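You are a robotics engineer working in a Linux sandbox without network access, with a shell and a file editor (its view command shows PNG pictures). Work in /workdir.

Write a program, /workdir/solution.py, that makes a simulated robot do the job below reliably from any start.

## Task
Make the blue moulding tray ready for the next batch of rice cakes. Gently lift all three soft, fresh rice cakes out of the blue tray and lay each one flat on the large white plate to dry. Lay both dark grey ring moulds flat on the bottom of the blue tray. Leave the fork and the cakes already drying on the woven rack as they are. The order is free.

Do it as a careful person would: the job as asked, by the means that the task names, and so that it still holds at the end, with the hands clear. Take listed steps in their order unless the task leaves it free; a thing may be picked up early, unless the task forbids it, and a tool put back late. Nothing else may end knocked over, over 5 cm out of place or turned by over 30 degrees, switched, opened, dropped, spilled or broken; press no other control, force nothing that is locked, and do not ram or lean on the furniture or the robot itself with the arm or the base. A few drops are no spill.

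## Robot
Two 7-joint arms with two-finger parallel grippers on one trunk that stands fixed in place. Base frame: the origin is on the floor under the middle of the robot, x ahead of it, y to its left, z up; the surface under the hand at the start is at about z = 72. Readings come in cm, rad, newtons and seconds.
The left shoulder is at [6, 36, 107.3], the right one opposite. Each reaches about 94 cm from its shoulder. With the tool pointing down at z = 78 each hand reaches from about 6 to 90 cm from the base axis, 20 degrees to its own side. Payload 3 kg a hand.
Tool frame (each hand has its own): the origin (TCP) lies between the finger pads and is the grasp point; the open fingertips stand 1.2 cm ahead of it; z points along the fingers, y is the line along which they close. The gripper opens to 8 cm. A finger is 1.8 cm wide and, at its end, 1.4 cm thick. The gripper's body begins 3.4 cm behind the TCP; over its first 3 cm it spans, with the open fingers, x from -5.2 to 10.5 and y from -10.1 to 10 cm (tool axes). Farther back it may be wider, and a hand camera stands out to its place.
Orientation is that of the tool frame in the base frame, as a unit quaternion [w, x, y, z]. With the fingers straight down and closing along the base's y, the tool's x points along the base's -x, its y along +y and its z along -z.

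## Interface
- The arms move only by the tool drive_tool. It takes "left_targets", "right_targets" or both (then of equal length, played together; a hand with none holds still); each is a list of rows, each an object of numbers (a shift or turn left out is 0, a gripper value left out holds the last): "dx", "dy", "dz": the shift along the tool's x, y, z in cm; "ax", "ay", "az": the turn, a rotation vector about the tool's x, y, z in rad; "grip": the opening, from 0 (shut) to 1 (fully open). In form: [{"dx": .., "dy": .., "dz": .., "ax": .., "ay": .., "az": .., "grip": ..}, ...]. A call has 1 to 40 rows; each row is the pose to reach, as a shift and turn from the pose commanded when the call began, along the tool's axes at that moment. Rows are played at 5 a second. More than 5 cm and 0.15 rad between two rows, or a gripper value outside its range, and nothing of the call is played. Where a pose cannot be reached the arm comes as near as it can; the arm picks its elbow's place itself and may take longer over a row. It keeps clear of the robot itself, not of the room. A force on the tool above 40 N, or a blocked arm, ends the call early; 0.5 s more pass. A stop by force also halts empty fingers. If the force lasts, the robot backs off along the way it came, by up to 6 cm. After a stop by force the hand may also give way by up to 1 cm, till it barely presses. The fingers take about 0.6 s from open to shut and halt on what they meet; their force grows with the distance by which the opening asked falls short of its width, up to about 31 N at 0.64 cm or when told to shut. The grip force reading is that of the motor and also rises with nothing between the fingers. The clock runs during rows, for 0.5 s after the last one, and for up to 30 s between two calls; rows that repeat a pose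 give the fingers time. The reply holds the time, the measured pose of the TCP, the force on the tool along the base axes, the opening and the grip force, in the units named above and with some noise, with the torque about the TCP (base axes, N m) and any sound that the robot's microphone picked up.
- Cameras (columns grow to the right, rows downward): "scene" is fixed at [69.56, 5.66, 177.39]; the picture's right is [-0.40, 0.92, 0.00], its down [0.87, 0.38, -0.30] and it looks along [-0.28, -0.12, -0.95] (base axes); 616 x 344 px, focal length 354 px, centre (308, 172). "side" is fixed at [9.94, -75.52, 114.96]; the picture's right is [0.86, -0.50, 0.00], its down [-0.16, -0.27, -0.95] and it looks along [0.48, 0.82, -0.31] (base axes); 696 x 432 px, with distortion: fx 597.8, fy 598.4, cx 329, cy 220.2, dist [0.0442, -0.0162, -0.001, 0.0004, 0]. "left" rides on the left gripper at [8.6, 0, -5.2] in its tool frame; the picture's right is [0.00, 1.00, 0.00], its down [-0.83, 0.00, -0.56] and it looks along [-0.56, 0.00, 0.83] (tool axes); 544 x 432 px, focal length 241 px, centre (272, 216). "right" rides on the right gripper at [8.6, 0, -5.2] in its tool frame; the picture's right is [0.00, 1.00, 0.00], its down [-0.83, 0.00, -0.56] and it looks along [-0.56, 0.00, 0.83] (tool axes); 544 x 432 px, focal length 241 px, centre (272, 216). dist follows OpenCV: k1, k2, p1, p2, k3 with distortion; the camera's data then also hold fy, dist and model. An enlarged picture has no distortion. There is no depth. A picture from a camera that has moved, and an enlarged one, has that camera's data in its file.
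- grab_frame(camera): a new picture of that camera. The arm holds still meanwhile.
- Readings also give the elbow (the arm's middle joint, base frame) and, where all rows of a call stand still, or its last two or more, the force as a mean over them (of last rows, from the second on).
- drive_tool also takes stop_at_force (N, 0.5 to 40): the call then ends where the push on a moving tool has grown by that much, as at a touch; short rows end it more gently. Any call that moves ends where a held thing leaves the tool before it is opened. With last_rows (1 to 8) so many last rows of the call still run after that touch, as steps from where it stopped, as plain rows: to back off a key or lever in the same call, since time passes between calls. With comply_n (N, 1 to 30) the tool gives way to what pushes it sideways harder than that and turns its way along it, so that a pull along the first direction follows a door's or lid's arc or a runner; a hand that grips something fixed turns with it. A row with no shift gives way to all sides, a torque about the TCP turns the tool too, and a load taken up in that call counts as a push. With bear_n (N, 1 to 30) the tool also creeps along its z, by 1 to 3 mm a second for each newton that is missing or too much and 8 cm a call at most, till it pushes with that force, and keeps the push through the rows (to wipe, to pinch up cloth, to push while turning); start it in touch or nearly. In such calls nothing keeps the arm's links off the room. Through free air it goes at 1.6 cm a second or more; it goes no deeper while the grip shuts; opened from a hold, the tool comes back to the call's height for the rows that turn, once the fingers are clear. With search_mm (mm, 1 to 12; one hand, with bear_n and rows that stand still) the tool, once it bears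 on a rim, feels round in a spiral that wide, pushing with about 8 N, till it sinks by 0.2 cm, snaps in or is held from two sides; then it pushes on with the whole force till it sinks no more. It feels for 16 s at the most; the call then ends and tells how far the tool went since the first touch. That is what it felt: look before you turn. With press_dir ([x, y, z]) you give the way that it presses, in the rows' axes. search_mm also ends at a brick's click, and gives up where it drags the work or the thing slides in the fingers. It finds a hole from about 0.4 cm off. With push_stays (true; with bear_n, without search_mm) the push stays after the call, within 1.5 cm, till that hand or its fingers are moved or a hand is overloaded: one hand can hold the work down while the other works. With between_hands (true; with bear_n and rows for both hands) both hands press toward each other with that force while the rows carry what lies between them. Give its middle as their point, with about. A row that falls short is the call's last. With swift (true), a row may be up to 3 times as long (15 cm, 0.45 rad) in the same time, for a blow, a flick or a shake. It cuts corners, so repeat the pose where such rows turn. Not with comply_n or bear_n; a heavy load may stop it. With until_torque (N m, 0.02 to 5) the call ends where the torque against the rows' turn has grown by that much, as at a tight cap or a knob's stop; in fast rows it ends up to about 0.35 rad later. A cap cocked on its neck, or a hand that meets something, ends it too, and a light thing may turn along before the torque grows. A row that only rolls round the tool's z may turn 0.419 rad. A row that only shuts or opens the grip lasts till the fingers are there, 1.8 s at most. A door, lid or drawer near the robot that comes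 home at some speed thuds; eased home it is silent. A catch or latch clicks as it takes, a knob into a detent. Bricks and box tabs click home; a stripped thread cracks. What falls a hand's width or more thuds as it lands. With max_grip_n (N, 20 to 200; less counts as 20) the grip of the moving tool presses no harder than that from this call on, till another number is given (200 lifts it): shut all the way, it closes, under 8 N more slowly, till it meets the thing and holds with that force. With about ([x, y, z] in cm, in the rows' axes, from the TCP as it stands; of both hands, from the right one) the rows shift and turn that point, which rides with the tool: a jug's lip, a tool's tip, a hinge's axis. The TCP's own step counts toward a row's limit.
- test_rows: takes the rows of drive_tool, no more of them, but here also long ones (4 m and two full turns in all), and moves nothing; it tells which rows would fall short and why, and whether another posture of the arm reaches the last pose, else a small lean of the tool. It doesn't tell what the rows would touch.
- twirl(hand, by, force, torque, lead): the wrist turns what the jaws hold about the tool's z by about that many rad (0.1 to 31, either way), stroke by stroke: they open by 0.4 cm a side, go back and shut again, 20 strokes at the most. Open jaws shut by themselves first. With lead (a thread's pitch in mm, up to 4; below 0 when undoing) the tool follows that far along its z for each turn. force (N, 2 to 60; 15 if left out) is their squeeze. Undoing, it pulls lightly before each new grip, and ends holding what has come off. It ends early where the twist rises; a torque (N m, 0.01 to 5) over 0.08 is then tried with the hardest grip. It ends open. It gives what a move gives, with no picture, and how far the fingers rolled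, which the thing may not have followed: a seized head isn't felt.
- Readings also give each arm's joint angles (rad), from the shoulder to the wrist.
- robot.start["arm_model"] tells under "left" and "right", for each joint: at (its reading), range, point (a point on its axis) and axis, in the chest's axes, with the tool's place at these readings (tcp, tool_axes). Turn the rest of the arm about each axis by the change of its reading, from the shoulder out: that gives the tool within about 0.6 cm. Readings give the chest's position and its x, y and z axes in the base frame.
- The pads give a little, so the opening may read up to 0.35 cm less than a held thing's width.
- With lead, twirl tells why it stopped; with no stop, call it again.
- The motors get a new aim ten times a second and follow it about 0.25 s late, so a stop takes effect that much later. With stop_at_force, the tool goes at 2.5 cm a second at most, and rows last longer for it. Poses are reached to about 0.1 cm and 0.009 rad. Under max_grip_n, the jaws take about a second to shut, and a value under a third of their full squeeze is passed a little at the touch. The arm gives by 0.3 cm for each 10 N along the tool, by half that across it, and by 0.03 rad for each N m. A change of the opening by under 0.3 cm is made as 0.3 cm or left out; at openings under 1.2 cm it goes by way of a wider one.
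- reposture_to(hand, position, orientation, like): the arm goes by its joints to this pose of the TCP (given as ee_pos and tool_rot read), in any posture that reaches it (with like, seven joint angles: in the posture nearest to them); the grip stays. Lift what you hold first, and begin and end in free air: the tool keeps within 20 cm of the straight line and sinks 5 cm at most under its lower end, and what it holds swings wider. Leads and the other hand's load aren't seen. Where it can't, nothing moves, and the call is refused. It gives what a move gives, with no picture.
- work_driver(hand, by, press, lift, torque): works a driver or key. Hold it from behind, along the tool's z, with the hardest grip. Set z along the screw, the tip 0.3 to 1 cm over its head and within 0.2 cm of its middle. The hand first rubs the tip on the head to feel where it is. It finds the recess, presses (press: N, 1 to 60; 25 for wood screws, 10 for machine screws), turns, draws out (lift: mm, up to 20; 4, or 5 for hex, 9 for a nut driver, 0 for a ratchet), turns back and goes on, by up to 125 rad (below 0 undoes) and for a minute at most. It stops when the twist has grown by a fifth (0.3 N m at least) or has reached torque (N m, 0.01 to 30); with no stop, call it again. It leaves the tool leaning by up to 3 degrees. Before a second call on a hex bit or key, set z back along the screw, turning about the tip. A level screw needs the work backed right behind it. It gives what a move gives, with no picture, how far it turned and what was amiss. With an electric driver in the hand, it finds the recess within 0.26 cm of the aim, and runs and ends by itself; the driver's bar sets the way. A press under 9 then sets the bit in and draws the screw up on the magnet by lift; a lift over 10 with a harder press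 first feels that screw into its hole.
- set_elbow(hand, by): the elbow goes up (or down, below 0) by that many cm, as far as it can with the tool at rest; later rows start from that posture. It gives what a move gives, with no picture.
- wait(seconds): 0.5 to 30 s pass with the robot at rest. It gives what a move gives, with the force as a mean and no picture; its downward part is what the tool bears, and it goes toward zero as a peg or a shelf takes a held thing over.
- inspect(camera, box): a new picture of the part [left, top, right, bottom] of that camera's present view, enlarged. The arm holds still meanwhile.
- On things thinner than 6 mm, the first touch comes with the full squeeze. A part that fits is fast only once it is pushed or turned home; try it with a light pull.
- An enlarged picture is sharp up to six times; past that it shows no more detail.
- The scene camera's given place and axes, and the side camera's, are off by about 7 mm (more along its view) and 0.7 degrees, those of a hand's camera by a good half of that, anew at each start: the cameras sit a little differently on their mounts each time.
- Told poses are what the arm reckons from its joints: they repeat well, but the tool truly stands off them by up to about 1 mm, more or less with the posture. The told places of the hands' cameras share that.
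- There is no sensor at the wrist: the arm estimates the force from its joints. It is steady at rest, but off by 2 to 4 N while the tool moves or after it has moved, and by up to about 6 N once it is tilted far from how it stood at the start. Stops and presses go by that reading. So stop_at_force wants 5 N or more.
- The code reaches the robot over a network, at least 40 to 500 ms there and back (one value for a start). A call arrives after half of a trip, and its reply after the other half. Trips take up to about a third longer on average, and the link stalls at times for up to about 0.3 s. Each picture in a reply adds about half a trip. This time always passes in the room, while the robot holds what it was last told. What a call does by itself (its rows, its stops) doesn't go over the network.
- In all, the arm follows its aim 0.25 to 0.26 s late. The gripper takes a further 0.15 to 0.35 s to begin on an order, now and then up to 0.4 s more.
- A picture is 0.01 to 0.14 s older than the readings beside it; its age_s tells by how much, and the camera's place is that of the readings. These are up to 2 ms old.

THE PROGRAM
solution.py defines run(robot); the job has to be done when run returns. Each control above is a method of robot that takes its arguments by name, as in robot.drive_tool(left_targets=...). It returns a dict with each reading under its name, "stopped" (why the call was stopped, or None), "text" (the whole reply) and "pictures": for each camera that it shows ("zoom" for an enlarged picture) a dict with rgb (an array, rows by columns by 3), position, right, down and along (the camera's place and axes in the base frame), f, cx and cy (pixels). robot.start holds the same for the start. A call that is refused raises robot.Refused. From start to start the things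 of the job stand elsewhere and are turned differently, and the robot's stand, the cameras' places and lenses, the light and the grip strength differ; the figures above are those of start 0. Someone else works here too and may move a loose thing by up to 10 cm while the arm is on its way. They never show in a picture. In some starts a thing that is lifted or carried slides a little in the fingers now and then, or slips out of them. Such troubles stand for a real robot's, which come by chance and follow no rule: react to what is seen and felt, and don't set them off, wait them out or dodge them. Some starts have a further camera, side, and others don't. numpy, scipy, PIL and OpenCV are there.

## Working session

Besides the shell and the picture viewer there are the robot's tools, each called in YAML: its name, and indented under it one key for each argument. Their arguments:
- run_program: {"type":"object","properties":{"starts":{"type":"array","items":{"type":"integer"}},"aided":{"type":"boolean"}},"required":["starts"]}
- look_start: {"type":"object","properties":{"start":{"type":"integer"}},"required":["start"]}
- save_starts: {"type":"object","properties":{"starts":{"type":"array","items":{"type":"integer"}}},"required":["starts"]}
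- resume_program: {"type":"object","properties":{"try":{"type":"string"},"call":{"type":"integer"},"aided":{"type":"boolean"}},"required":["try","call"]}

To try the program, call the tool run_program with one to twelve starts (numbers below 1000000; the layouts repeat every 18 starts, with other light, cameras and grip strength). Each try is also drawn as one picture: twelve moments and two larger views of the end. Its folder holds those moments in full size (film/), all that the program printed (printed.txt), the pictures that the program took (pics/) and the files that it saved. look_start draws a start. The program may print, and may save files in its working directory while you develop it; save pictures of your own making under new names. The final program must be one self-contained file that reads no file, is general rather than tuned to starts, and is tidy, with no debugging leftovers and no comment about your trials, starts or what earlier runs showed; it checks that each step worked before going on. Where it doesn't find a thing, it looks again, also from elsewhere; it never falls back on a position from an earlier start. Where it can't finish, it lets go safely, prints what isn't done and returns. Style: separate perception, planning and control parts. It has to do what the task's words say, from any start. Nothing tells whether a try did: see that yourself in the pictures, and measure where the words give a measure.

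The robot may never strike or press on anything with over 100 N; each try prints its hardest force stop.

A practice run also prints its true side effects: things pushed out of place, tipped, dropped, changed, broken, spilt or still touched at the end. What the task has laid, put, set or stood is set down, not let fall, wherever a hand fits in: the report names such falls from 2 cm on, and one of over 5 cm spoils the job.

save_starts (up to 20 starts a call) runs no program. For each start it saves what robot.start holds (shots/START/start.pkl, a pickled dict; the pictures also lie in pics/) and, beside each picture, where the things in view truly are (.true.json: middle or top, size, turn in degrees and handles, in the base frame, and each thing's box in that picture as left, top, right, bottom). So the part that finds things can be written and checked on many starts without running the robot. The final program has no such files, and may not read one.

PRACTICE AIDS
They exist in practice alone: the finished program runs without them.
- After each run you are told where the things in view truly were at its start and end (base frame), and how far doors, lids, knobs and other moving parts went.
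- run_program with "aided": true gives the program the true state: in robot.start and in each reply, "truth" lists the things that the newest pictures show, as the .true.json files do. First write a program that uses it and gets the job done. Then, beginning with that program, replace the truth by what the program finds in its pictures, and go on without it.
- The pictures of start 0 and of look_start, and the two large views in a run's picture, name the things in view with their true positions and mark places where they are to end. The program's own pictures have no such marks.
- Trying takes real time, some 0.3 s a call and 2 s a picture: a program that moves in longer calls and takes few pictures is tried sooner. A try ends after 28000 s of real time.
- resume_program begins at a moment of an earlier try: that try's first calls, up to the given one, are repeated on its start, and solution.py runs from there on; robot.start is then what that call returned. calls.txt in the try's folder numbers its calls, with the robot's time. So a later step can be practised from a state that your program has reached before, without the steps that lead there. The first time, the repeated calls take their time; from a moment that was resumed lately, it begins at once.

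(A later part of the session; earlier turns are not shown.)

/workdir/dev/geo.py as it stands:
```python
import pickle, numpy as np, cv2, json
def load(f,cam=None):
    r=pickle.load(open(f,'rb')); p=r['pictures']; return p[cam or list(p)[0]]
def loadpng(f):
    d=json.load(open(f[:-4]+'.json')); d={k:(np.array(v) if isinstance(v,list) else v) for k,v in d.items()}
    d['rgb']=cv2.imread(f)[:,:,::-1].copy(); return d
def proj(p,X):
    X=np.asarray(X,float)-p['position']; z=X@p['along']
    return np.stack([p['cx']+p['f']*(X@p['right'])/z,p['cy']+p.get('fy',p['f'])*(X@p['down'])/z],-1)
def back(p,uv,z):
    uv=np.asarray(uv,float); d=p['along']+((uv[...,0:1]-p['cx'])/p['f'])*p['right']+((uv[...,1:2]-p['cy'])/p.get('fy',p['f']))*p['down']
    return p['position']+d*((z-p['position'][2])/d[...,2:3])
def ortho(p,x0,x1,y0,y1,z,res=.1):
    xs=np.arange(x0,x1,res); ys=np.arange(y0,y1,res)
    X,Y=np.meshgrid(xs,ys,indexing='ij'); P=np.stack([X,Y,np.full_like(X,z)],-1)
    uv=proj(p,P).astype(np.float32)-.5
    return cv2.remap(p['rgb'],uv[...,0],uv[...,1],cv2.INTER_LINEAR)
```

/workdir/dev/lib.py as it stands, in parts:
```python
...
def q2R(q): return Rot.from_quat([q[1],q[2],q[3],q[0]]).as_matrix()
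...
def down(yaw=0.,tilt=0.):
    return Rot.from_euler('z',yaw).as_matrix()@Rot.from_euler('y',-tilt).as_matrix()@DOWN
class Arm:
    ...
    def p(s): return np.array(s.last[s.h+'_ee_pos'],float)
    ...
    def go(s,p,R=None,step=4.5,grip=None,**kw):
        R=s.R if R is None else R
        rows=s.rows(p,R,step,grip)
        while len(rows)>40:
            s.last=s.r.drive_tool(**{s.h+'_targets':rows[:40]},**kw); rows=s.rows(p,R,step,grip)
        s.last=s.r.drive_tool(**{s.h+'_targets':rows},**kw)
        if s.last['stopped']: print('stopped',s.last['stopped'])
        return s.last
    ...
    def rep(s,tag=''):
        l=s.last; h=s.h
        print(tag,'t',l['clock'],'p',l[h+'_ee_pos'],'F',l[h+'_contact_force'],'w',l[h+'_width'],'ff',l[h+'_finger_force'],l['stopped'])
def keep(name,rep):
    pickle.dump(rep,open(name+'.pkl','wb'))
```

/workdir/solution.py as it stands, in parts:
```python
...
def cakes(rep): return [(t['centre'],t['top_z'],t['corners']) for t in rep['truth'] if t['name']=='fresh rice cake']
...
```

View /workdir/dev/m.png

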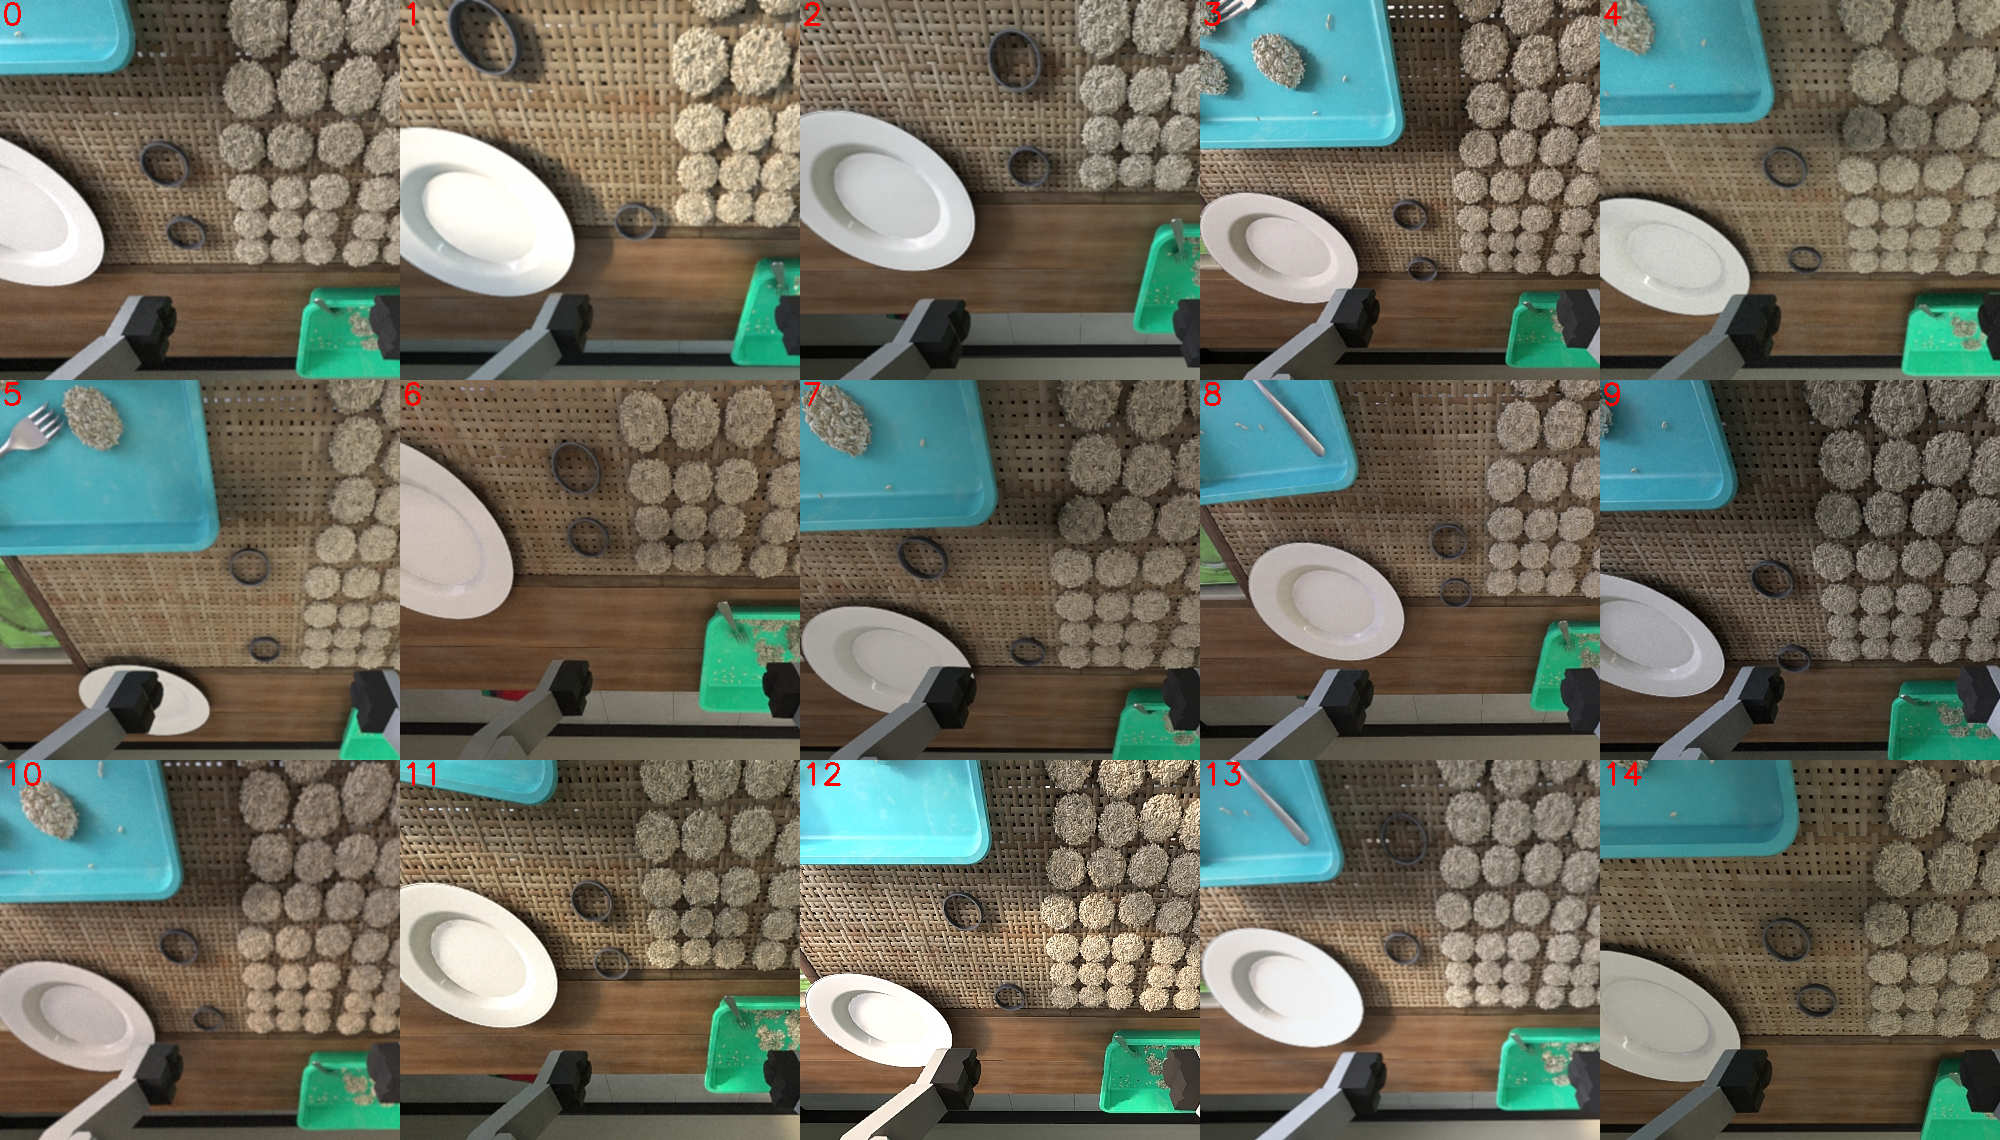

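```bash
cd /workdir; cat dev/lib.py > solution.py; cat >> solution.py <<'E'
CAM=np.array([8.6,0,-5.2])
def things(rep,n): return [t for t in rep['truth'] if t['name']==n]
def run(robot):
    st=robot.start
    a=Arm(robot,'right',st); l=Arm(robot,'left',st)
    def look(arm,c,tilt,name):
        R=down(0,tilt); arm.go(np.array(c)-R@CAM,R); r=robot.grab_frame(camera=arm.h); keep(name,r); return r
    l.go([45,45,105])
    r=look(a,[55,-5,112],-.1,'rfar'); plate=things(r,'dinner plate')[0]['centre']
    r=look(a,[35,-5,112],-.35,'rnear'); cakes=things(r,'fresh rice cake')
    c=cakes[0]['centre']; a.go([c[0],c[1],82],down(0)); keep('rcake',robot.grab_frame(camera='right'))
    a.go([min(plate[0]-3,78),plate[1],82],down(0)); keep('rplate',robot.grab_frame(camera='right'))
    a.go([45,-45,105]); l.last=a.last
    r=look(l,[55,5,112],-.1,'lfar'); rings=things(r,'ring mould')
    for k,t in enumerate(rings):
        c=t['centre']; l.go([c[0],c[1],82-3*k],down(.8*k)); keep('lring%d'%k,robot.grab_frame(camera='left')); l.go([c[0],c[1],85])
    r=look(l,[35,-3,112],-.35,'lnear')
E
```

```text
(no output)
```

run_program:
  starts: [19,20,21,23,25,26,27,29,30,31,34,35]
  aided: true

```text
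start 19: the program ran to its end; ended at 29 s after 20 calls; force stops 0; side effects: none; picture: runs/005_start19/film.png
truly, at the start (base frame, cm): fresh rice cake middle [33.3, -13.2, 73.0]; dinner plate middle [75.1, -11.8, 73.5], turned 4.0 degrees; fresh rice cake middle [39.4, -15.2, 73.0]; fresh rice cake middle [38.7, -4.9, 73.0]; ring mould middle [53.8, -2.3, 72.6], turned 61.0 degrees; blue tray top [33.8, -8.0, 72.3], turned -89.0 degrees; ring mould middle [74.9, 10.2, 72.8], turned -97.0 degrees; drying rice cake middle [62.1, 24.2, 72.7], turned -110.0 degrees; drying rice cake middle [62.0, 18.6, 72.7], turned 154.0 degrees; drying rice cake middle [67.3, 23.9, 72.8], turned -97.0 degrees; drying rice cake middle [67.4, 18.7, 72.8], turned -113.0 degrees; drying rice cake middle [55.6, 24.0, 72.7], turned -154.0 degrees; drying rice cake middle [55.7, 18.1, 72.7], turned 67.0 degrees; drying rice cake middle [62.0, 29.6, 72.7], turned -11.0 degrees; drying rice cake middle [67.3, 29.2, 72.8], turned 6.0 degrees; drying rice cake middle [55.3, 30.2, 72.7], turned -164.0 degrees
truly, at the end (base frame, cm): fresh rice cake middle [33.3, -13.2, 73.0]; dinner plate middle [75.1, -11.8, 73.5], turned 4.0 degrees; fresh rice cake middle [39.4, -15.2, 73.0]; fresh rice cake middle [38.7, -4.9, 73.0]; ring mould middle [53.8, -2.3, 72.6], turned 61.0 degrees; blue tray top [33.8, -8.0, 72.3], turned -89.0 degrees; ring mould middle [74.9, 10.2, 72.8], turned -97.0 degrees; blue moulding tray middle [33.8, -8.0, 74.6], turned -89.0 degrees; fork middle [30.1, -2.0, 72.9], turned -64.0 degrees; drying rice cake middle [37.6, 19.7, 72.7], turned 112.0 degrees; steel bowl middle [38.3, -43.1, 66.6], turned -90.0 degrees; drying rice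 cake middle [43.5, 20.5, 72.8], turned 43.0 degrees; drying rice cake middle [31.9, 18.7, 72.7], turned 157.0 degrees; drying rice cake middle [49.4, 19.3, 72.7], turned -82.0 degrees; drying rice cake middle [55.7, 18.1, 72.7], turned 67.0 degrees; drying rice cake middle [26.3, 18.0, 72.8], turned 130.0 degrees

start 20: the program ran to its end; ended at 26 s after 20 calls; force stops 0; side effects: none; picture: runs/005_start20/film.png
truly, at the start (base frame, cm): fresh rice cake middle [34.6, -6.7, 73.1]; dinner plate middle [77.3, -8.7, 73.5], turned 166.0 degrees; fresh rice cake middle [28.6, -4.7, 73.0]; fresh rice cake middle [29.4, -15.1, 73.2]; ring mould middle [59.0, 13.2, 72.6], turned 149.0 degrees; blue tray top [34.2, -11.9, 72.5], turned 92.0 degrees; ring mould middle [71.8, 13.5, 72.6], turned -8.0 degrees; drying rice cake middle [49.4, 24.3, 72.7], turned -82.0 degrees; drying rice cake middle [55.7, 23.1, 72.7], turned 67.0 degrees; drying rice cake middle [43.5, 25.5, 72.8], turned 43.0 degrees; drying rice cake middle [49.2, 30.1, 72.7], turned 144.0 degrees; drying rice cake middle [55.6, 29.0, 72.7], turned -154.0 degrees; drying rice cake middle [44.0, 31.1, 72.7], turned -156.0 degrees; drying rice cake middle [37.6, 24.7, 72.7], turned 112.0 degrees; drying rice cake middle [62.0, 23.6, 72.7], turned 154.0 degrees; drying rice cake middle [38.6, 30.9, 72.7], turned -108.0 degrees
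truly, at the end (base frame, cm): fresh rice cake middle [34.6, -6.7, 73.1]; dinner plate middle [83.5, -4.2, 73.4], turned 166.0 degrees; fresh rice cake middle [28.6, -4.7, 73.0]; fresh rice cake middle [29.4, -15.1, 73.2]; ring mould middle [59.0, 13.2, 72.6], turned 149.0 degrees; blue tray top [34.2, -11.9, 72.5], turned 92.0 degrees; ring mould middle [71.8, 13.5, 72.6], turned -8.0 degrees; blue moulding tray middle [34.2, -11.9, 74.8], turned 92.0 degrees; fork middle [38.1, -17.8, 73.1], turned 117.0 degrees; steel bowl middle [38.3, -38.1, 66.6], turned -90.0 degrees; drying rice cake middle [37.6, 24.7, 72.7], turned 112.0 degrees; plain tin lid middle [38.6, -38.8, 63.9], turned -89.0 degrees; drying rice cake middle [31.9, 23.7, 72.7], turned 157.0 degrees; drying rice cake middle [43.5, 25.5, 72.8], turned 43.0 degrees; drying rice cake middle [49.4, 24.3, 72.7], turned -82.0 degrees; drying rice cake middle [55.7, 23.1, 72.7], turned 67.0 degrees

start 21: the program ran to its end; ended at 30 s after 20 calls; force stops 0; side effects: none; picture: runs/005_start21/film.png
truly, at the start (base frame, cm): fresh rice cake middle [38.3, -8.2, 73.0]; dinner plate middle [74.3, -12.0, 73.4], turned 34.0 degrees; fresh rice cake middle [44.4, -10.2, 73.0]; fresh rice cake middle [43.7, 0.1, 73.0]; ring mould middle [66.1, 12.5, 72.6], turned 147.0 degrees; blue tray top [38.8, -3.0, 72.3], turned -89.0 degrees; ring mould middle [79.6, 13.2, 72.8], turned -127.0 degrees; drying rice cake middle [60.7, 23.1, 72.7], turned 67.0 degrees; drying rice cake middle [67.0, 23.6, 72.7], turned 154.0 degrees; drying rice cake middle [60.6, 29.0, 72.7], turned -154.0 degrees; drying rice cake middle [67.1, 29.2, 72.7], turned -110.0 degrees; drying rice cake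 middle [72.4, 23.7, 72.8], turned -113.0 degrees; drying rice cake middle [54.4, 24.3, 72.7], turned -82.0 degrees; drying rice cake middle [72.3, 28.9, 72.8], turned -97.0 degrees; drying rice cake middle [54.2, 30.0, 72.7], turned 144.0 degrees; drying rice cake middle [67.0, 34.6, 72.7], turned -11.0 degrees
truly, at the end (base frame, cm): fresh rice cake middle [38.3, -8.2, 73.0]; dinner plate middle [74.3, -12.0, 73.4], turned 34.0 degrees; fresh rice cake middle [44.4, -10.2, 73.0]; fresh rice cake middle [43.7, 0.1, 73.0]; ring mould middle [66.1, 12.5, 72.6], turned 147.0 degrees; blue tray top [38.8, -3.0, 72.3], turned -89.0 degrees; ring mould middle [79.6, 13.2, 72.8], turned -127.0 degrees; blue moulding tray middle [38.8, -3.0, 74.6], turned -89.0 degrees; fork middle [35.1, 3.0, 72.9], turned -64.0 degrees; steel bowl middle [43.3, -38.1, 66.6], turned -90.0 degrees; plain tin lid middle [43.6, -38.8, 63.9], turned -89.0 degrees; drying rice cake middle [36.9, 23.7, 72.7], turned 157.0 degrees; drying rice cake middle [42.6, 24.7, 72.7], turned 112.0 degrees; drying rice cake middle [31.3, 23.0, 72.8], turned 130.0 degrees; drying rice cake middle [48.5, 25.5, 72.8], turned 43.0 degrees; drying rice cake middle [54.4, 24.3, 72.7], turned -82.0 degrees

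start 23: the program ran to its end; ended at 25 s after 20 calls; force stops 0; side effects: none; picture: runs/005_start23/film.png
truly, at the start (base frame, cm): fresh rice cake middle [40.1, -3.5, 73.1]; dinner plate middle [90.6, -12.2, 73.4], turned 121.0 degrees; fresh rice cake middle [33.9, -1.6, 73.0]; fresh rice cake middle [34.9, -12.1, 73.1]; ring mould middle [57.9, 12.0, 72.6], turned 76.0 degrees; blue tray top [39.7, -9.0, 72.4], turned 91.0 degrees; ring mould middle [75.4, 13.9, 72.6], turned -58.0 degrees; drying rice cake middle [60.6, 29.0, 72.7], turned -154.0 degrees; drying rice cake middle [60.7, 23.1, 72.7], turned 67.0 degrees; drying rice cake middle [67.1, 29.2, 72.7], turned -110.0 degrees; drying rice cake middle [67.0, 23.6, 72.7], turned 154.0 degrees; drying rice cake middle [54.4, 24.3, 72.7], turned -82.0 degrees; drying rice cake middle [54.2, 30.1, 72.7], turned 144.0 degrees; drying rice cake middle [60.3, 35.2, 72.7], turned -164.0 degrees; drying rice cake middle [67.0, 34.7, 72.7], turned -11.0 degrees; drying rice cake middle [72.3, 28.9, 72.8], turned -97.0 degrees
truly, at the end (base frame, cm): fresh rice cake middle [40.1, -3.5, 73.1]; dinner plate middle [90.6, -12.2, 73.4], turned 121.0 degrees; fresh rice cake middle [33.9, -1.6, 73.0]; fresh rice cake middle [34.9, -12.1, 73.1]; ring mould middle [57.9, 12.0, 72.6], turned 76.0 degrees; blue tray top [39.7, -9.0, 72.4], turned 91.0 degrees; ring mould middle [75.4, 13.9, 72.6], turned -58.0 degrees; blue moulding tray middle [39.7, -9.0, 74.7], turned 91.0 degrees; fork middle [43.2, -15.1, 73.1], turned 115.0 degrees; steel bowl middle [43.3, -38.0, 66.6], turned -90.0 degrees; drying rice cake middle [36.9, 23.7, 72.7], turned 157.0 degrees; drying rice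 cake middle [42.6, 24.7, 72.7], turned 112.0 degrees; drying rice cake middle [31.3, 23.0, 72.8], turned 130.0 degrees; drying rice cake middle [48.5, 25.5, 72.8], turned 43.0 degrees; drying rice cake middle [54.4, 24.3, 72.7], turned -82.0 degrees

start 25: the program ran to its end; ended at 29 s after 20 calls; force stops 0; side effects: none; picture: runs/005_start25/film.png
truly, at the start (base frame, cm): fresh rice cake middle [34.8, -12.6, 73.0]; dinner plate middle [74.4, -12.3, 73.5], turned 6.0 degrees; fresh rice cake middle [40.9, -14.5, 73.0]; fresh rice cake middle [40.0, -4.1, 73.0]; ring mould middle [54.3, -1.3, 72.6], turned -174.0 degrees; blue tray top [35.2, -7.3, 72.3], turned -88.0 degrees; ring mould middle [71.8, 10.6, 72.6], turned -89.0 degrees; drying rice cake middle [62.1, 24.2, 72.7], turned -110.0 degrees; drying rice cake middle [62.0, 29.6, 72.7], turned -11.0 degrees; drying rice cake middle [67.3, 23.9, 72.8], turned -97.0 degrees; drying rice cake middle [67.3, 29.2, 72.8], turned 6.0 degrees; drying rice cake middle [62.0, 18.6, 72.7], turned 154.0 degrees; drying rice cake middle [55.6, 24.0, 72.7], turned -154.0 degrees; drying rice cake middle [67.4, 18.7, 72.8], turned -113.0 degrees; drying rice cake middle [55.3, 30.2, 72.7], turned -164.0 degrees; drying rice cake middle [55.7, 18.1, 72.7], turned 67.0 degrees
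truly, at the end (base frame, cm): fresh rice cake middle [34.8, -12.6, 73.0]; dinner plate middle [74.4, -12.3, 73.5], turned 6.0 degrees; fresh rice cake middle [40.9, -14.5, 73.0]; fresh rice cake middle [40.0, -4.1, 73.0]; ring mould middle [54.3, -1.3, 72.6], turned -174.0 degrees; blue tray top [35.2, -7.3, 72.3], turned -88.0 degrees; ring mould middle [71.8, 10.6, 72.6], turned -89.0 degrees; blue moulding tray middle [35.2, -7.3, 74.6], turned -88.0 degrees; fork middle [31.3, -1.4, 72.9], turned -63.0 degrees; drying rice cake middle [37.6, 19.7, 72.7], turned 112.0 degrees; drying rice cake middle [43.5, 20.5, 72.8], turned 43.0 degrees; steel bowl middle [38.3, -43.1, 66.6], turned -90.0 degrees; drying rice cake middle [31.9, 18.7, 72.7], turned 157.0 degrees; drying rice cake middle [49.4, 19.3, 72.7], turned -82.0 degrees; drying rice cake middle [55.7, 18.1, 72.7], turned 67.0 degrees; drying rice cake middle [26.3, 18.0, 72.8], turned 130.0 degrees

start 26: the program ran to its end; ended at 29 s after 20 calls; force stops 0; side effects: none; picture: runs/005_start26/film.png
truly, at the start (base frame, cm): fresh rice cake middle [34.1, -11.3, 73.1]; dinner plate middle [77.5, -8.2, 73.5], turned -16.0 degrees; fresh rice cake middle [33.4, -18.3, 73.2]; fresh rice cake middle [42.6, -15.6, 73.2]; ring mould middle [74.9, 15.2, 72.8], turned -102.0 degrees; blue tray top [39.2, -11.2, 72.4], turned -175.0 degrees; ring mould middle [64.8, 14.4, 72.6], turned 118.0 degrees; drying rice cake middle [67.4, 23.7, 72.8], turned -113.0 degrees; stained tin lid middle [64.8, -34.8, 65.7], turned -88.0 degrees; drying rice cake middle [62.0, 23.6, 72.7], turned 154.0 degrees; drying rice cake middle [72.7, 23.7, 72.8], turned 64.0 degrees; drying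 rice cake middle [67.3, 28.9, 72.8], turned -97.0 degrees; drying rice cake middle [55.7, 23.1, 72.7], turned 67.0 degrees; drying rice cake middle [62.1, 29.2, 72.7], turned -110.0 degrees; drying rice cake middle [72.5, 29.1, 72.7], turned 10.0 degrees; drying rice cake middle [55.6, 29.0, 72.7], turned -154.0 degrees
truly, at the end (base frame, cm): fresh rice cake middle [34.1, -11.3, 73.1]; dinner plate middle [77.5, -8.2, 73.5], turned -16.0 degrees; fresh rice cake middle [33.4, -18.3, 73.2]; fresh rice cake middle [42.6, -15.6, 73.2]; ring mould middle [74.9, 15.2, 72.8], turned -102.0 degrees; blue tray top [39.2, -11.2, 72.4], turned -175.0 degrees; ring mould middle [64.8, 14.4, 72.6], turned 118.0 degrees; blue moulding tray middle [39.2, -11.2, 74.7], turned -175.0 degrees; fork middle [44.8, -6.8, 73.0], turned -149.0 degrees; steel bowl middle [38.3, -38.1, 66.6], turned -90.0 degrees; drying rice cake middle [37.6, 24.7, 72.7], turned 112.0 degrees; plain tin lid middle [38.6, -38.8, 63.9], turned -89.0 degrees; drying rice cake middle [31.9, 23.7, 72.7], turned 157.0 degrees; drying rice cake middle [43.5, 25.5, 72.8], turned 43.0 degrees; drying rice cake middle [49.4, 24.3, 72.7], turned -82.0 degrees; drying rice cake middle [55.7, 23.1, 72.7], turned 67.0 degrees

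start 27: the program ran to its end; ended at 25 s after 20 calls; force stops 0; side effects: none; picture: runs/005_start27/film.png
truly, at the start (base frame, cm): fresh rice cake middle [33.3, -3.2, 73.0]; dinner plate middle [69.7, -4.9, 73.4], turned -76.0 degrees; fresh rice cake middle [39.4, -5.2, 73.0]; fresh rice cake middle [38.7, 5.1, 73.0]; ring mould middle [58.4, 19.2, 72.6], turned -161.0 degrees; blue tray top [33.9, 2.0, 72.3], turned -89.0 degrees; ring mould middle [75.0, 19.3, 72.8], turned -147.0 degrees; drying rice cake middle [43.5, 30.5, 72.8], turned 43.0 degrees; drying rice cake middle [49.4, 29.3, 72.7], turned -82.0 degrees; stained tin lid middle [64.8, -29.8, 65.7], turned -88.0 degrees; drying rice cake middle [37.6, 29.7, 72.7], turned 112.0 degrees; drying rice cake middle [44.0, 36.1, 72.7], turned -156.0 degrees; drying rice cake middle [49.2, 35.1, 72.7], turned 144.0 degrees; drying rice cake middle [38.6, 35.9, 72.7], turned -108.0 degrees; drying rice cake middle [55.7, 28.1, 72.7], turned 67.0 degrees; drying rice cake middle [31.9, 28.7, 72.7], turned 157.0 degrees
truly, at the end (base frame, cm): fresh rice cake middle [33.3, -3.2, 73.0]; dinner plate middle [69.7, -4.9, 73.4], turned -76.0 degrees; fresh rice cake middle [39.4, -5.2, 73.0]; fresh rice cake middle [38.7, 5.1, 73.0]; ring mould middle [58.4, 19.2, 72.6], turned -161.0 degrees; blue tray top [33.9, 2.0, 72.3], turned -89.0 degrees; ring mould middle [75.0, 19.3, 72.8], turned -147.0 degrees; blue moulding tray middle [33.9, 2.0, 74.6], turned -89.0 degrees; fork middle [30.1, 8.0, 72.9], turned -64.0 degrees; steel bowl middle [38.3, -33.1, 66.6], turned -90.0 degrees; plain tin lid middle [38.6, -33.8, 63.9], turned -89.0 degrees

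start 29: the program ran to its end; ended at 32 s after 20 calls; force stops 0; side effects: none; picture: runs/005_start29/film.png
truly, at the start (base frame, cm): fresh rice cake middle [34.8, -2.6, 73.0]; dinner plate middle [74.2, -3.0, 73.5], turned -80.0 degrees; fresh rice cake middle [40.4, -5.6, 73.0]; fresh rice cake middle [41.5, 4.7, 73.0]; ring mould middle [63.8, 18.2, 72.6], turned -50.0 degrees; blue tray top [36.2, 2.5, 72.3], turned -99.0 degrees; ring mould middle [74.5, 19.6, 72.8], turned 39.0 degrees; drying rice cake middle [49.4, 29.3, 72.7], turned -82.0 degrees; drying rice cake middle [43.5, 30.5, 72.8], turned 43.0 degrees; drying rice cake middle [49.2, 35.1, 72.7], turned 144.0 degrees; drying rice cake middle [55.7, 28.1, 72.7], turned 67.0 degrees; drying rice cake middle [44.0, 36.1, 72.7], turned -156.0 degrees; drying rice cake middle [37.6, 29.7, 72.7], turned 112.0 degrees; drying rice cake middle [55.6, 34.0, 72.7], turned -154.0 degrees; drying rice cake middle [38.6, 35.9, 72.7], turned -108.0 degrees; drying rice cake middle [49.1, 40.9, 72.7], turned -48.0 degrees
truly, at the end (base frame, cm): fresh rice cake middle [34.8, -2.6, 73.0]; dinner plate middle [74.2, -3.0, 73.5], turned -80.0 degrees; fresh rice cake middle [40.4, -5.6, 73.0]; fresh rice cake middle [41.5, 4.7, 73.0]; ring mould middle [63.8, 18.2, 72.6], turned -50.0 degrees; blue tray top [36.2, 2.5, 72.3], turned -99.0 degrees; ring mould middle [74.5, 19.6, 72.8], turned 39.0 degrees; blue moulding tray middle [36.2, 2.5, 74.6], turned -99.0 degrees; fork middle [33.6, 9.1, 72.9], turned -75.0 degrees; steel bowl middle [38.3, -33.1, 66.6], turned -90.0 degrees; plain tin lid middle [38.6, -33.8, 63.9], turned -89.0 degrees

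start 30: the program ran to its end; ended at 25 s after 20 calls; force stops 0; side effects: none; picture: runs/005_start30/film.png
truly, at the start (base frame, cm): fresh rice cake middle [34.9, 2.8, 73.0]; dinner plate middle [79.0, -13.3, 73.5], turned 101.0 degrees; fresh rice cake middle [28.9, 4.9, 73.0]; fresh rice cake middle [29.4, -5.4, 73.0]; ring mould middle [55.6, 8.1, 72.6], turned 37.0 degrees; blue tray top [34.3, -2.4, 72.3], turned 90.0 degrees; ring mould middle [72.8, 13.0, 72.6], turned 165.0 degrees; drying rice cake middle [62.1, 29.2, 72.7], turned -110.0 degrees; drying rice cake middle [62.0, 23.6, 72.7], turned 154.0 degrees; drying rice cake middle [67.3, 28.9, 72.8], turned -97.0 degrees; drying rice cake middle [55.6, 29.0, 72.7], turned -154.0 degrees; drying rice cake middle [67.4, 23.7, 72.8], turned -113.0 degrees; drying rice cake middle [55.7, 23.1, 72.7], turned 67.0 degrees; drying rice cake middle [62.0, 34.6, 72.7], turned -11.0 degrees; drying rice cake middle [67.3, 34.2, 72.8], turned 6.0 degrees; drying rice cake middle [55.3, 35.2, 72.7], turned -164.0 degrees
truly, at the end (base frame, cm): fresh rice cake middle [34.9, 2.8, 73.0]; dinner plate middle [79.0, -13.3, 73.5], turned 101.0 degrees; fresh rice cake middle [28.9, 4.9, 73.0]; fresh rice cake middle [29.4, -5.4, 73.0]; ring mould middle [55.6, 8.1, 72.6], turned 37.0 degrees; blue tray top [34.3, -2.4, 72.3], turned 90.0 degrees; ring mould middle [72.8, 13.0, 72.6], turned 165.0 degrees; blue moulding tray middle [34.3, -2.4, 74.6], turned 90.0 degrees; fork middle [38.0, -8.5, 72.9], turned 115.0 degrees; steel bowl middle [38.3, -38.1, 66.6], turned -90.0 degrees; plain tin lid middle [38.6, -38.8, 63.9], turned -89.0 degrees; drying rice cake middle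 [37.6, 24.7, 72.7], turned 112.0 degrees; drying rice cake middle [31.9, 23.7, 72.7], turned 157.0 degrees; drying rice cake middle [43.5, 25.5, 72.8], turned 43.0 degrees; drying rice cake middle [49.4, 24.3, 72.7], turned -82.0 degrees; drying rice cake middle [55.7, 23.1, 72.7], turned 67.0 degrees

start 31: the program ran to its end; ended at 30 s after 20 calls; force stops 0; side effects: none; picture: runs/005_start31/film.png
truly, at the start (base frame, cm): fresh rice cake middle [32.1, -4.2, 73.3]; dinner plate middle [76.2, -8.3, 73.4], turned 105.0 degrees; fresh rice cake middle [30.1, -10.3, 73.3]; fresh rice cake middle [40.9, -9.2, 73.2]; ring mould middle [50.9, 16.9, 72.6], turned -179.0 degrees; blue tray top [37.7, -4.5, 72.5], turned -177.0 degrees; ring mould middle [67.2, 14.0, 72.6], turned 80.0 degrees; drying rice cake middle [54.4, 24.3, 72.7], turned -82.0 degrees; drying rice cake middle [60.7, 23.1, 72.7], turned 67.0 degrees; drying rice cake middle [48.5, 25.5, 72.8], turned 43.0 degrees; drying rice cake middle [54.2, 30.0, 72.7], turned 144.0 degrees; drying rice cake middle [60.6, 29.0, 72.7], turned -154.0 degrees; drying rice cake middle [42.6, 24.7, 72.7], turned 112.0 degrees; drying rice cake middle [67.0, 23.6, 72.7], turned 154.0 degrees; drying rice cake middle [49.0, 31.1, 72.7], turned -156.0 degrees; fork middle [43.5, -0.6, 73.0], turned -152.0 degrees
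truly, at the end (base frame, cm): fresh rice cake middle [32.1, -4.2, 73.3]; dinner plate middle [76.2, -8.3, 73.4], turned 105.0 degrees; fresh rice cake middle [30.1, -10.3, 73.3]; fresh rice cake middle [40.9, -9.2, 73.2]; ring mould middle [50.9, 16.9, 72.6], turned -179.0 degrees; blue tray top [37.7, -4.5, 72.5], turned -177.0 degrees; ring mould middle [67.2, 14.0, 72.6], turned 80.0 degrees; blue moulding tray middle [37.7, -4.5, 74.8], turned -177.0 degrees; fork middle [43.5, -0.6, 73.0], turned -152.0 degrees; steel bowl middle [43.3, -38.1, 66.6], turned -90.0 degrees; drying rice cake middle [36.9, 23.7, 72.7], turned 157.0 degrees; plain tin lid middle [43.6, -38.8, 63.9], turned -89.0 degrees; drying rice cake middle [42.6, 24.7, 72.7], turned 112.0 degrees; drying rice cake middle [31.3, 23.0, 72.8], turned 130.0 degrees; drying rice cake middle [48.5, 25.5, 72.8], turned 43.0 degrees; drying rice cake middle [54.4, 24.3, 72.7], turned -82.0 degrees

start 34: the program ran to its end; ended at 34 s after 20 calls; force stops 0; side effects: none; picture: runs/005_start34/film.png
truly, at the start (base frame, cm): fresh rice cake middle [33.3, -13.2, 73.0]; dinner plate middle [72.9, -12.1, 73.4], turned 94.0 degrees; fresh rice cake middle [39.4, -15.2, 73.0]; fresh rice cake middle [38.7, -4.9, 73.0]; ring mould middle [53.4, -4.4, 72.6], turned 0.0 degrees; blue tray top [33.8, -8.0, 72.3], turned -89.0 degrees; ring mould middle [69.4, 9.8, 72.6], turned -97.0 degrees; drying rice cake middle [55.7, 18.1, 72.7], turned 67.0 degrees; drying rice cake middle [62.0, 18.6, 72.7], turned 154.0 degrees; drying rice cake middle [55.6, 24.0, 72.7], turned -154.0 degrees; drying rice cake middle [67.4, 18.7, 72.8], turned -113.0 degrees; drying rice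 cake middle [62.1, 24.2, 72.7], turned -110.0 degrees; drying rice cake middle [49.4, 19.3, 72.7], turned -82.0 degrees; drying rice cake middle [67.3, 23.9, 72.8], turned -97.0 degrees; drying rice cake middle [49.2, 25.1, 72.7], turned 144.0 degrees; drying rice cake middle [72.7, 18.7, 72.8], turned 64.0 degrees
truly, at the end (base frame, cm): fresh rice cake middle [33.3, -13.2, 73.0]; dinner plate middle [72.9, -12.1, 73.4], turned 94.0 degrees; fresh rice cake middle [39.4, -15.2, 73.0]; fresh rice cake middle [38.7, -4.9, 73.0]; ring mould middle [53.4, -4.4, 72.6], turned 0.0 degrees; blue tray top [33.8, -8.0, 72.3], turned -89.0 degrees; ring mould middle [69.4, 9.8, 72.6], turned -97.0 degrees; blue moulding tray middle [33.8, -8.0, 74.6], turned -89.0 degrees; fork middle [30.1, -2.0, 72.9], turned -64.0 degrees; drying rice cake middle [37.6, 19.7, 72.7], turned 112.0 degrees; drying rice cake middle [43.5, 20.5, 72.8], turned 43.0 degrees; steel bowl middle [38.3, -43.1, 66.6], turned -90.0 degrees; drying rice cake middle [31.9, 18.7, 72.7], turned 157.0 degrees; drying rice cake middle [49.4, 19.3, 72.7], turned -82.0 degrees; drying rice cake middle [55.7, 18.1, 72.7], turned 67.0 degrees; drying rice cake middle [26.3, 18.0, 72.8], turned 130.0 degrees

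start 35: the program ran to its end; ended at 29 s after 20 calls; force stops 0; side effects: none; picture: runs/005_start35/film.png
truly, at the start (base frame, cm): fresh rice cake middle [33.3, -8.2, 73.0]; dinner plate middle [75.6, -10.2, 73.5], turned -128.0 degrees; fresh rice cake middle [39.4, -10.2, 73.0]; fresh rice cake middle [38.7, 0.1, 73.0]; ring mould middle [52.5, 12.9, 72.6], turned 179.0 degrees; blue tray top [33.8, -3.0, 72.3], turned -89.0 degrees; ring mould middle [68.1, 15.5, 72.6], turned -8.0 degrees; drying rice cake middle [55.6, 29.0, 72.7], turned -154.0 degrees; drying rice cake middle [49.4, 24.3, 72.7], turned -82.0 degrees; drying rice cake middle [49.2, 30.1, 72.7], turned 144.0 degrees; drying rice cake middle [55.7, 23.1, 72.7], turned 67.0 degrees; drying rice cake middle [55.3, 35.2, 72.7], turned -164.0 degrees; drying rice cake middle [62.1, 29.2, 72.7], turned -110.0 degrees; drying rice cake middle [43.5, 25.5, 72.8], turned 43.0 degrees; drying rice cake middle [62.0, 23.6, 72.7], turned 154.0 degrees; drying rice cake middle [49.1, 35.9, 72.7], turned -48.0 degrees
truly, at the end (base frame, cm): fresh rice cake middle [33.3, -8.2, 73.0]; dinner plate middle [75.6, -10.2, 73.5], turned -128.0 degrees; fresh rice cake middle [39.4, -10.2, 73.0]; fresh rice cake middle [38.7, 0.1, 73.0]; ring mould middle [52.5, 12.9, 72.6], turned 179.0 degrees; blue tray top [33.8, -3.0, 72.3], turned -89.0 degrees; ring mould middle [68.1, 15.5, 72.6], turned -8.0 degrees; blue moulding tray middle [33.8, -3.0, 74.6], turned -89.0 degrees; fork middle [30.1, 3.0, 72.9], turned -64.0 degrees; steel bowl middle [38.3, -38.1, 66.6], turned -90.0 degrees; plain tin lid middle [38.6, -38.8, 63.9], turned -89.0 degrees; drying rice cake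 middle [37.6, 24.7, 72.7], turned 112.0 degrees; drying rice cake middle [31.9, 23.7, 72.7], turned 157.0 degrees; drying rice cake middle [43.5, 25.5, 72.8], turned 43.0 degrees; drying rice cake middle [49.4, 24.3, 72.7], turned -82.0 degrees; drying rice cake middle [55.7, 23.1, 72.7], turned 67.0 degrees
```

```bash
cd /workdir; cat > dev/t4.py <<'E'
import sys,glob; sys.path.insert(0,'dev')
from geo import *
rows=[]
for s in (20,23,27,30):
    rows.append(np.hstack([cv2.resize(load(f'runs/005_start{s}/{n}.pkl')['rgb'],(408,324),interpolation=cv2.INTER_AREA) for n in ('rfar','rnear','rplate','lring0','lring1')]))
cv2.imwrite('dev/m.png',np.vstack(rows)[:,:,::-1])
E
python3 dev/t4.py
```

```text
(no output)
```

View /workdir/dev/m.png

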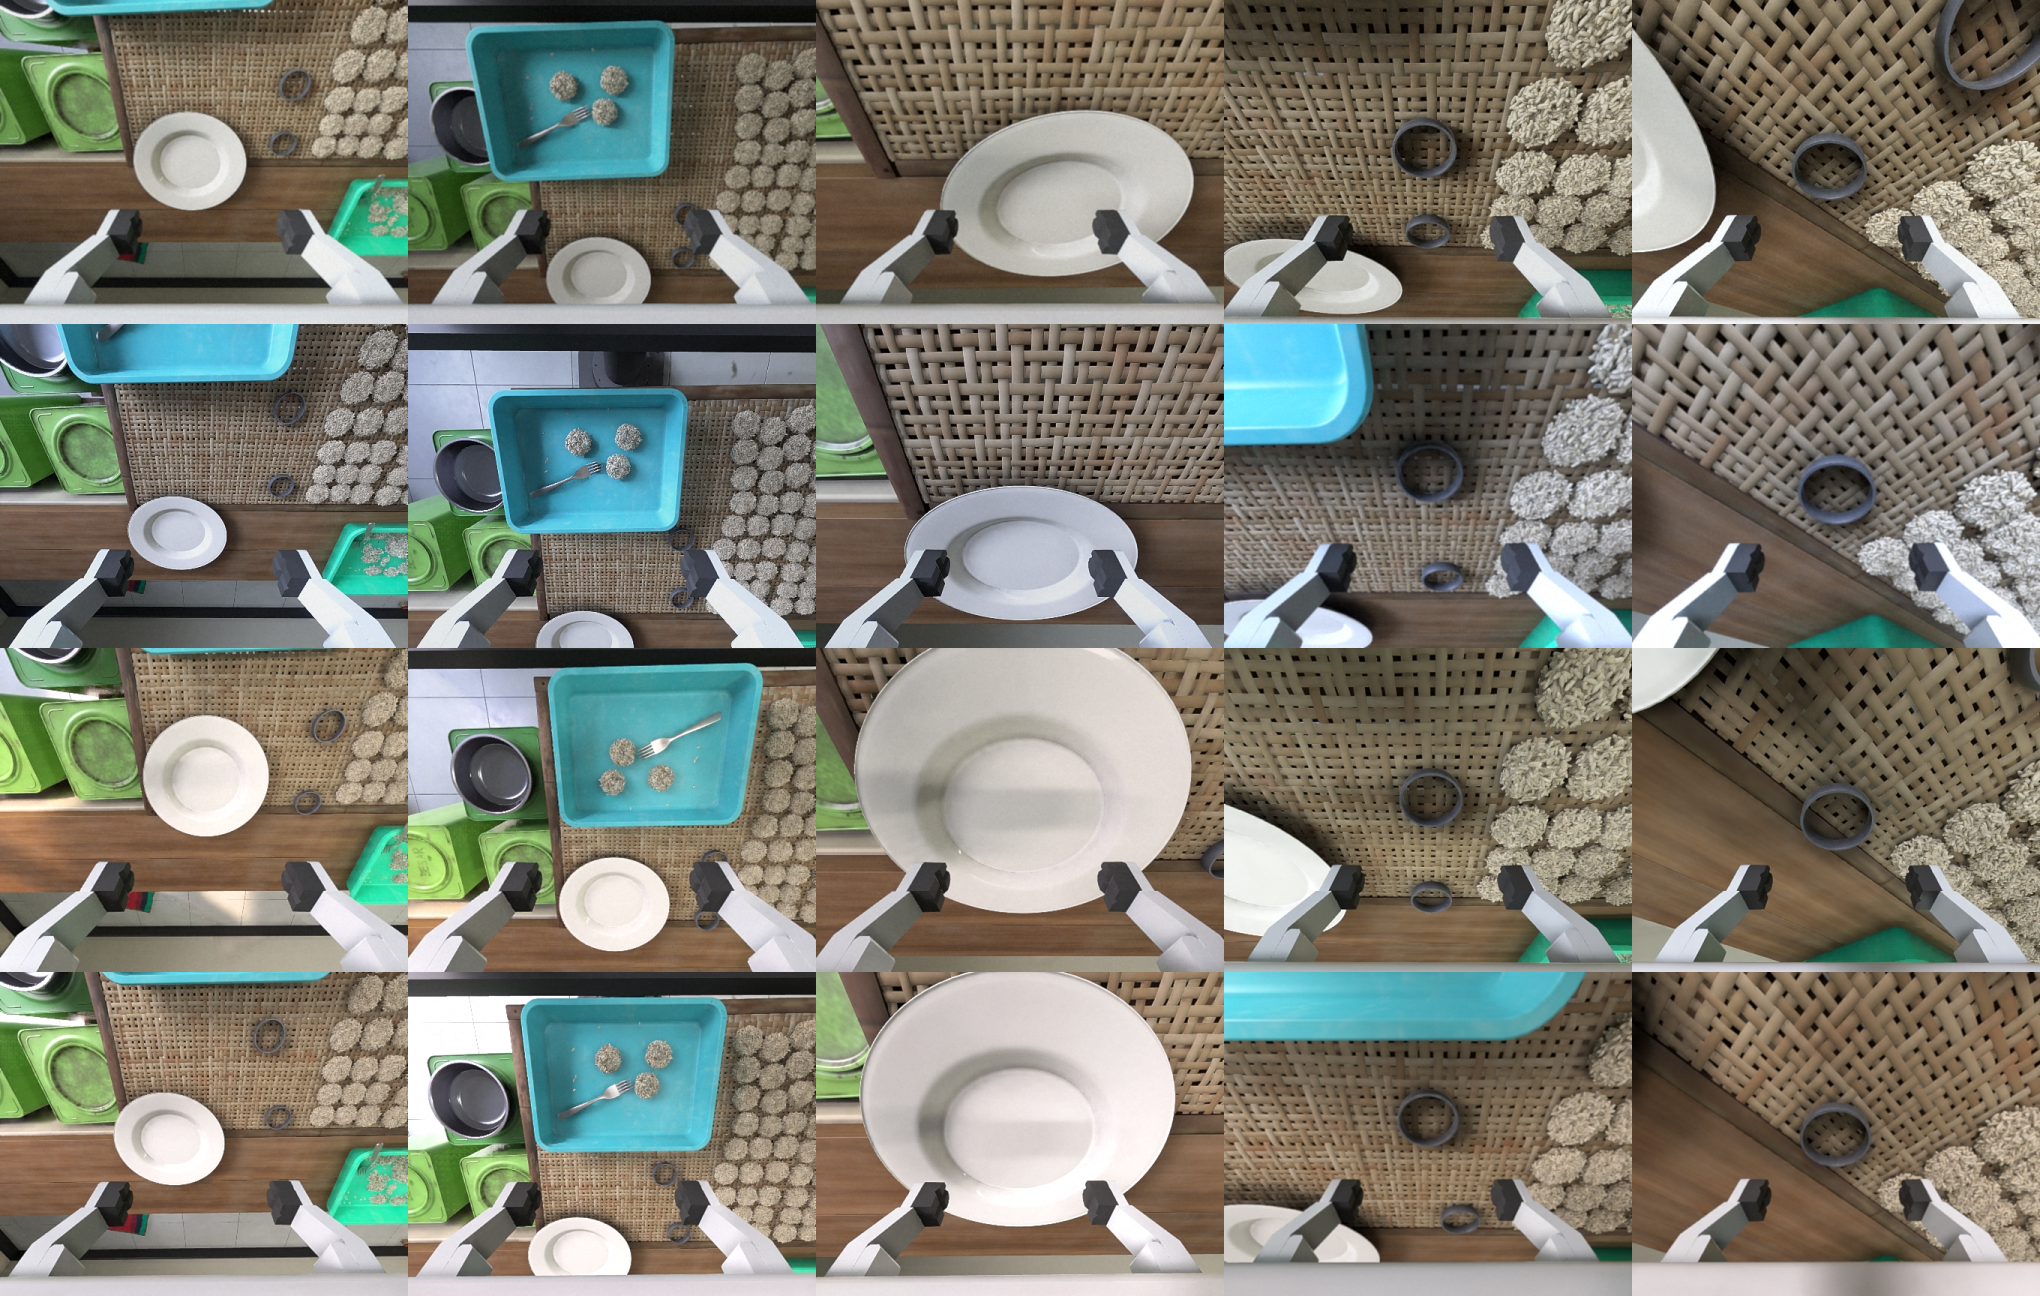

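```bash
cd /workdir; cat > dev/t5.py <<'E'
import sys,glob; sys.path.insert(0,'dev')
from geo import *
a=load('runs/002_start0/v3.pkl')['rgb']
def crop(a,x0,y0,w,h,s=8):
    im=cv2.resize((255*(a[y0:y0+h,x0:x0+w]/255.)**.6).astype(np.uint8),None,fx=s,fy=s,interpolation=cv2.INTER_CUBIC)
    for x in range((x0+9)//10*10,x0+w,10): cv2.line(im,((x-x0)*s,0),((x-x0)*s,12),(255,0,0),1); cv2.putText(im,str(x),((x-x0)*s+2,24),0,.4,(255,0,0),1)
    for y in range((y0+9)//10*10,y0+h,10): cv2.line(im,(0,(y-y0)*s),(12,(y-y0)*s),(255,0,0),1); cv2.putText(im,str(y),(14,(y-y0)*s+4),0,.4,(255,0,0),1)
    return im
cv2.imwrite('dev/m.png',np.hstack([crop(a,90,290,100,100),crop(a,355,290,100,100)])[:,:,::-1])
E
python3 dev/t5.py
```

```text
(no output)
```

View /workdir/dev/m.png

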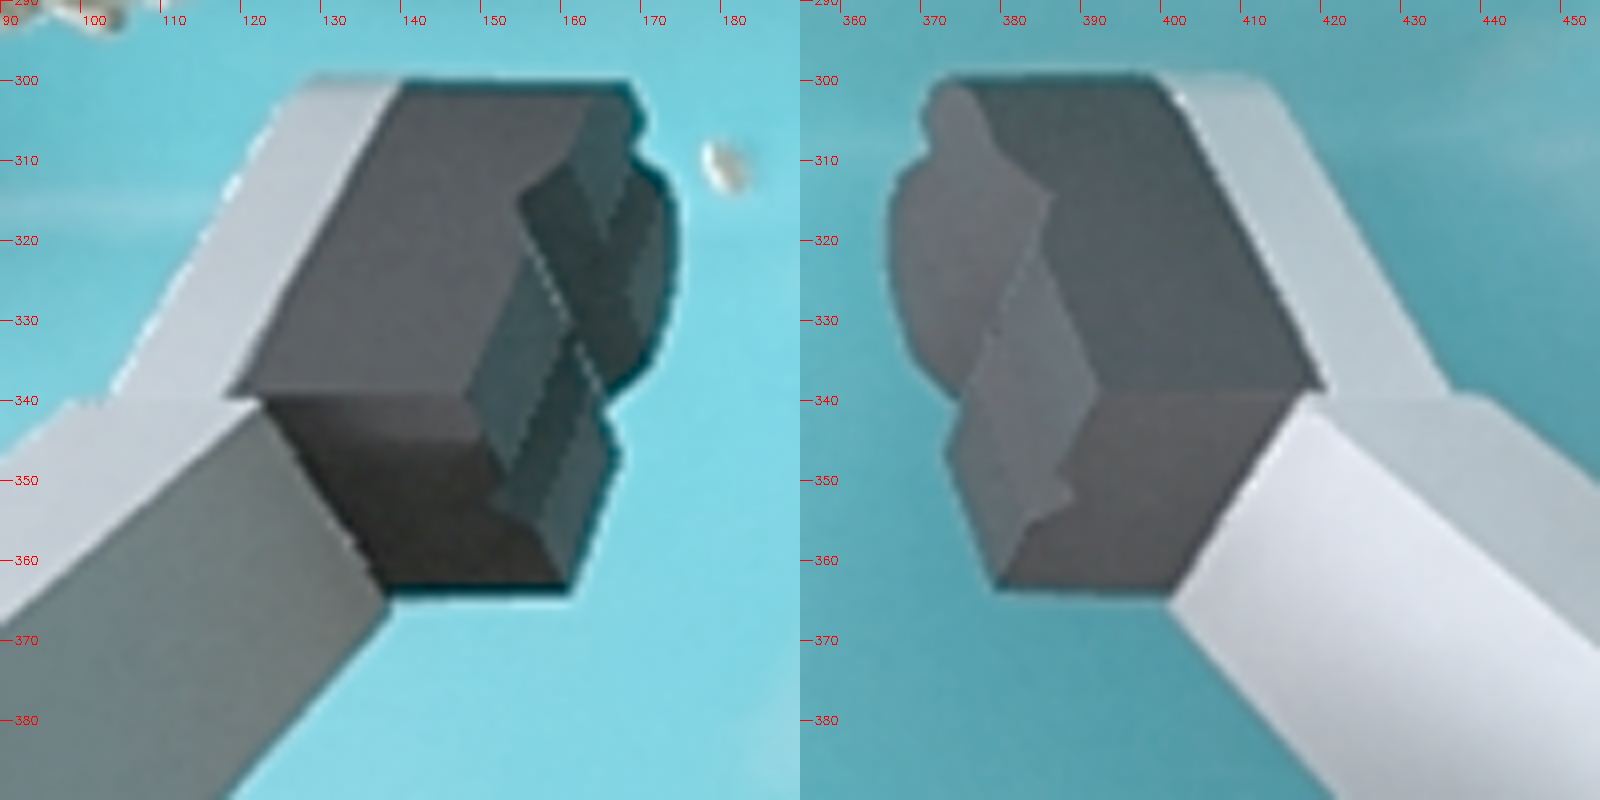

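```bash
cd /workdir; cat > dev/t6.py <<'E'
import sys,glob; sys.path.insert(0,'dev')
from geo import *; from lib import q2R
for f in sorted(glob.glob('runs/005_start*/rfar.pkl'))+sorted(glob.glob('runs/005_start*/lfar.pkl'))[:5]+['runs/002_start0/v3.pkl']:
    r=pickle.load(open(f,'rb')); h=list(r['pictures'])[0]; p=r['pictures'][h]; R=q2R(r[h+'_tool_rot'])
    print(f[5:],h,np.round(R.T@(p['position']-r[h+'_ee_pos']),2),np.round(R.T@p['along'],3),np.round(R.T@p['right'],3),p['f'],p['cx'],p['cy'],p['rgb'].shape,r[h+'_width'])
print(r['text'])
E
python3 dev/t6.py
```

```text
Traceback (most recent call last):
  File "/workdir/dev/t6.py", line 4, in <module>
    r=pickle.load(open(f,'rb')); h=list(r['pictures'])[0]; p=r['pictures'][h]; R=q2R(r[h+'_tool_rot'])
                                                                                     ~^^^^^^^^^^^^^^^
KeyError: 'right_tool_rot'
```

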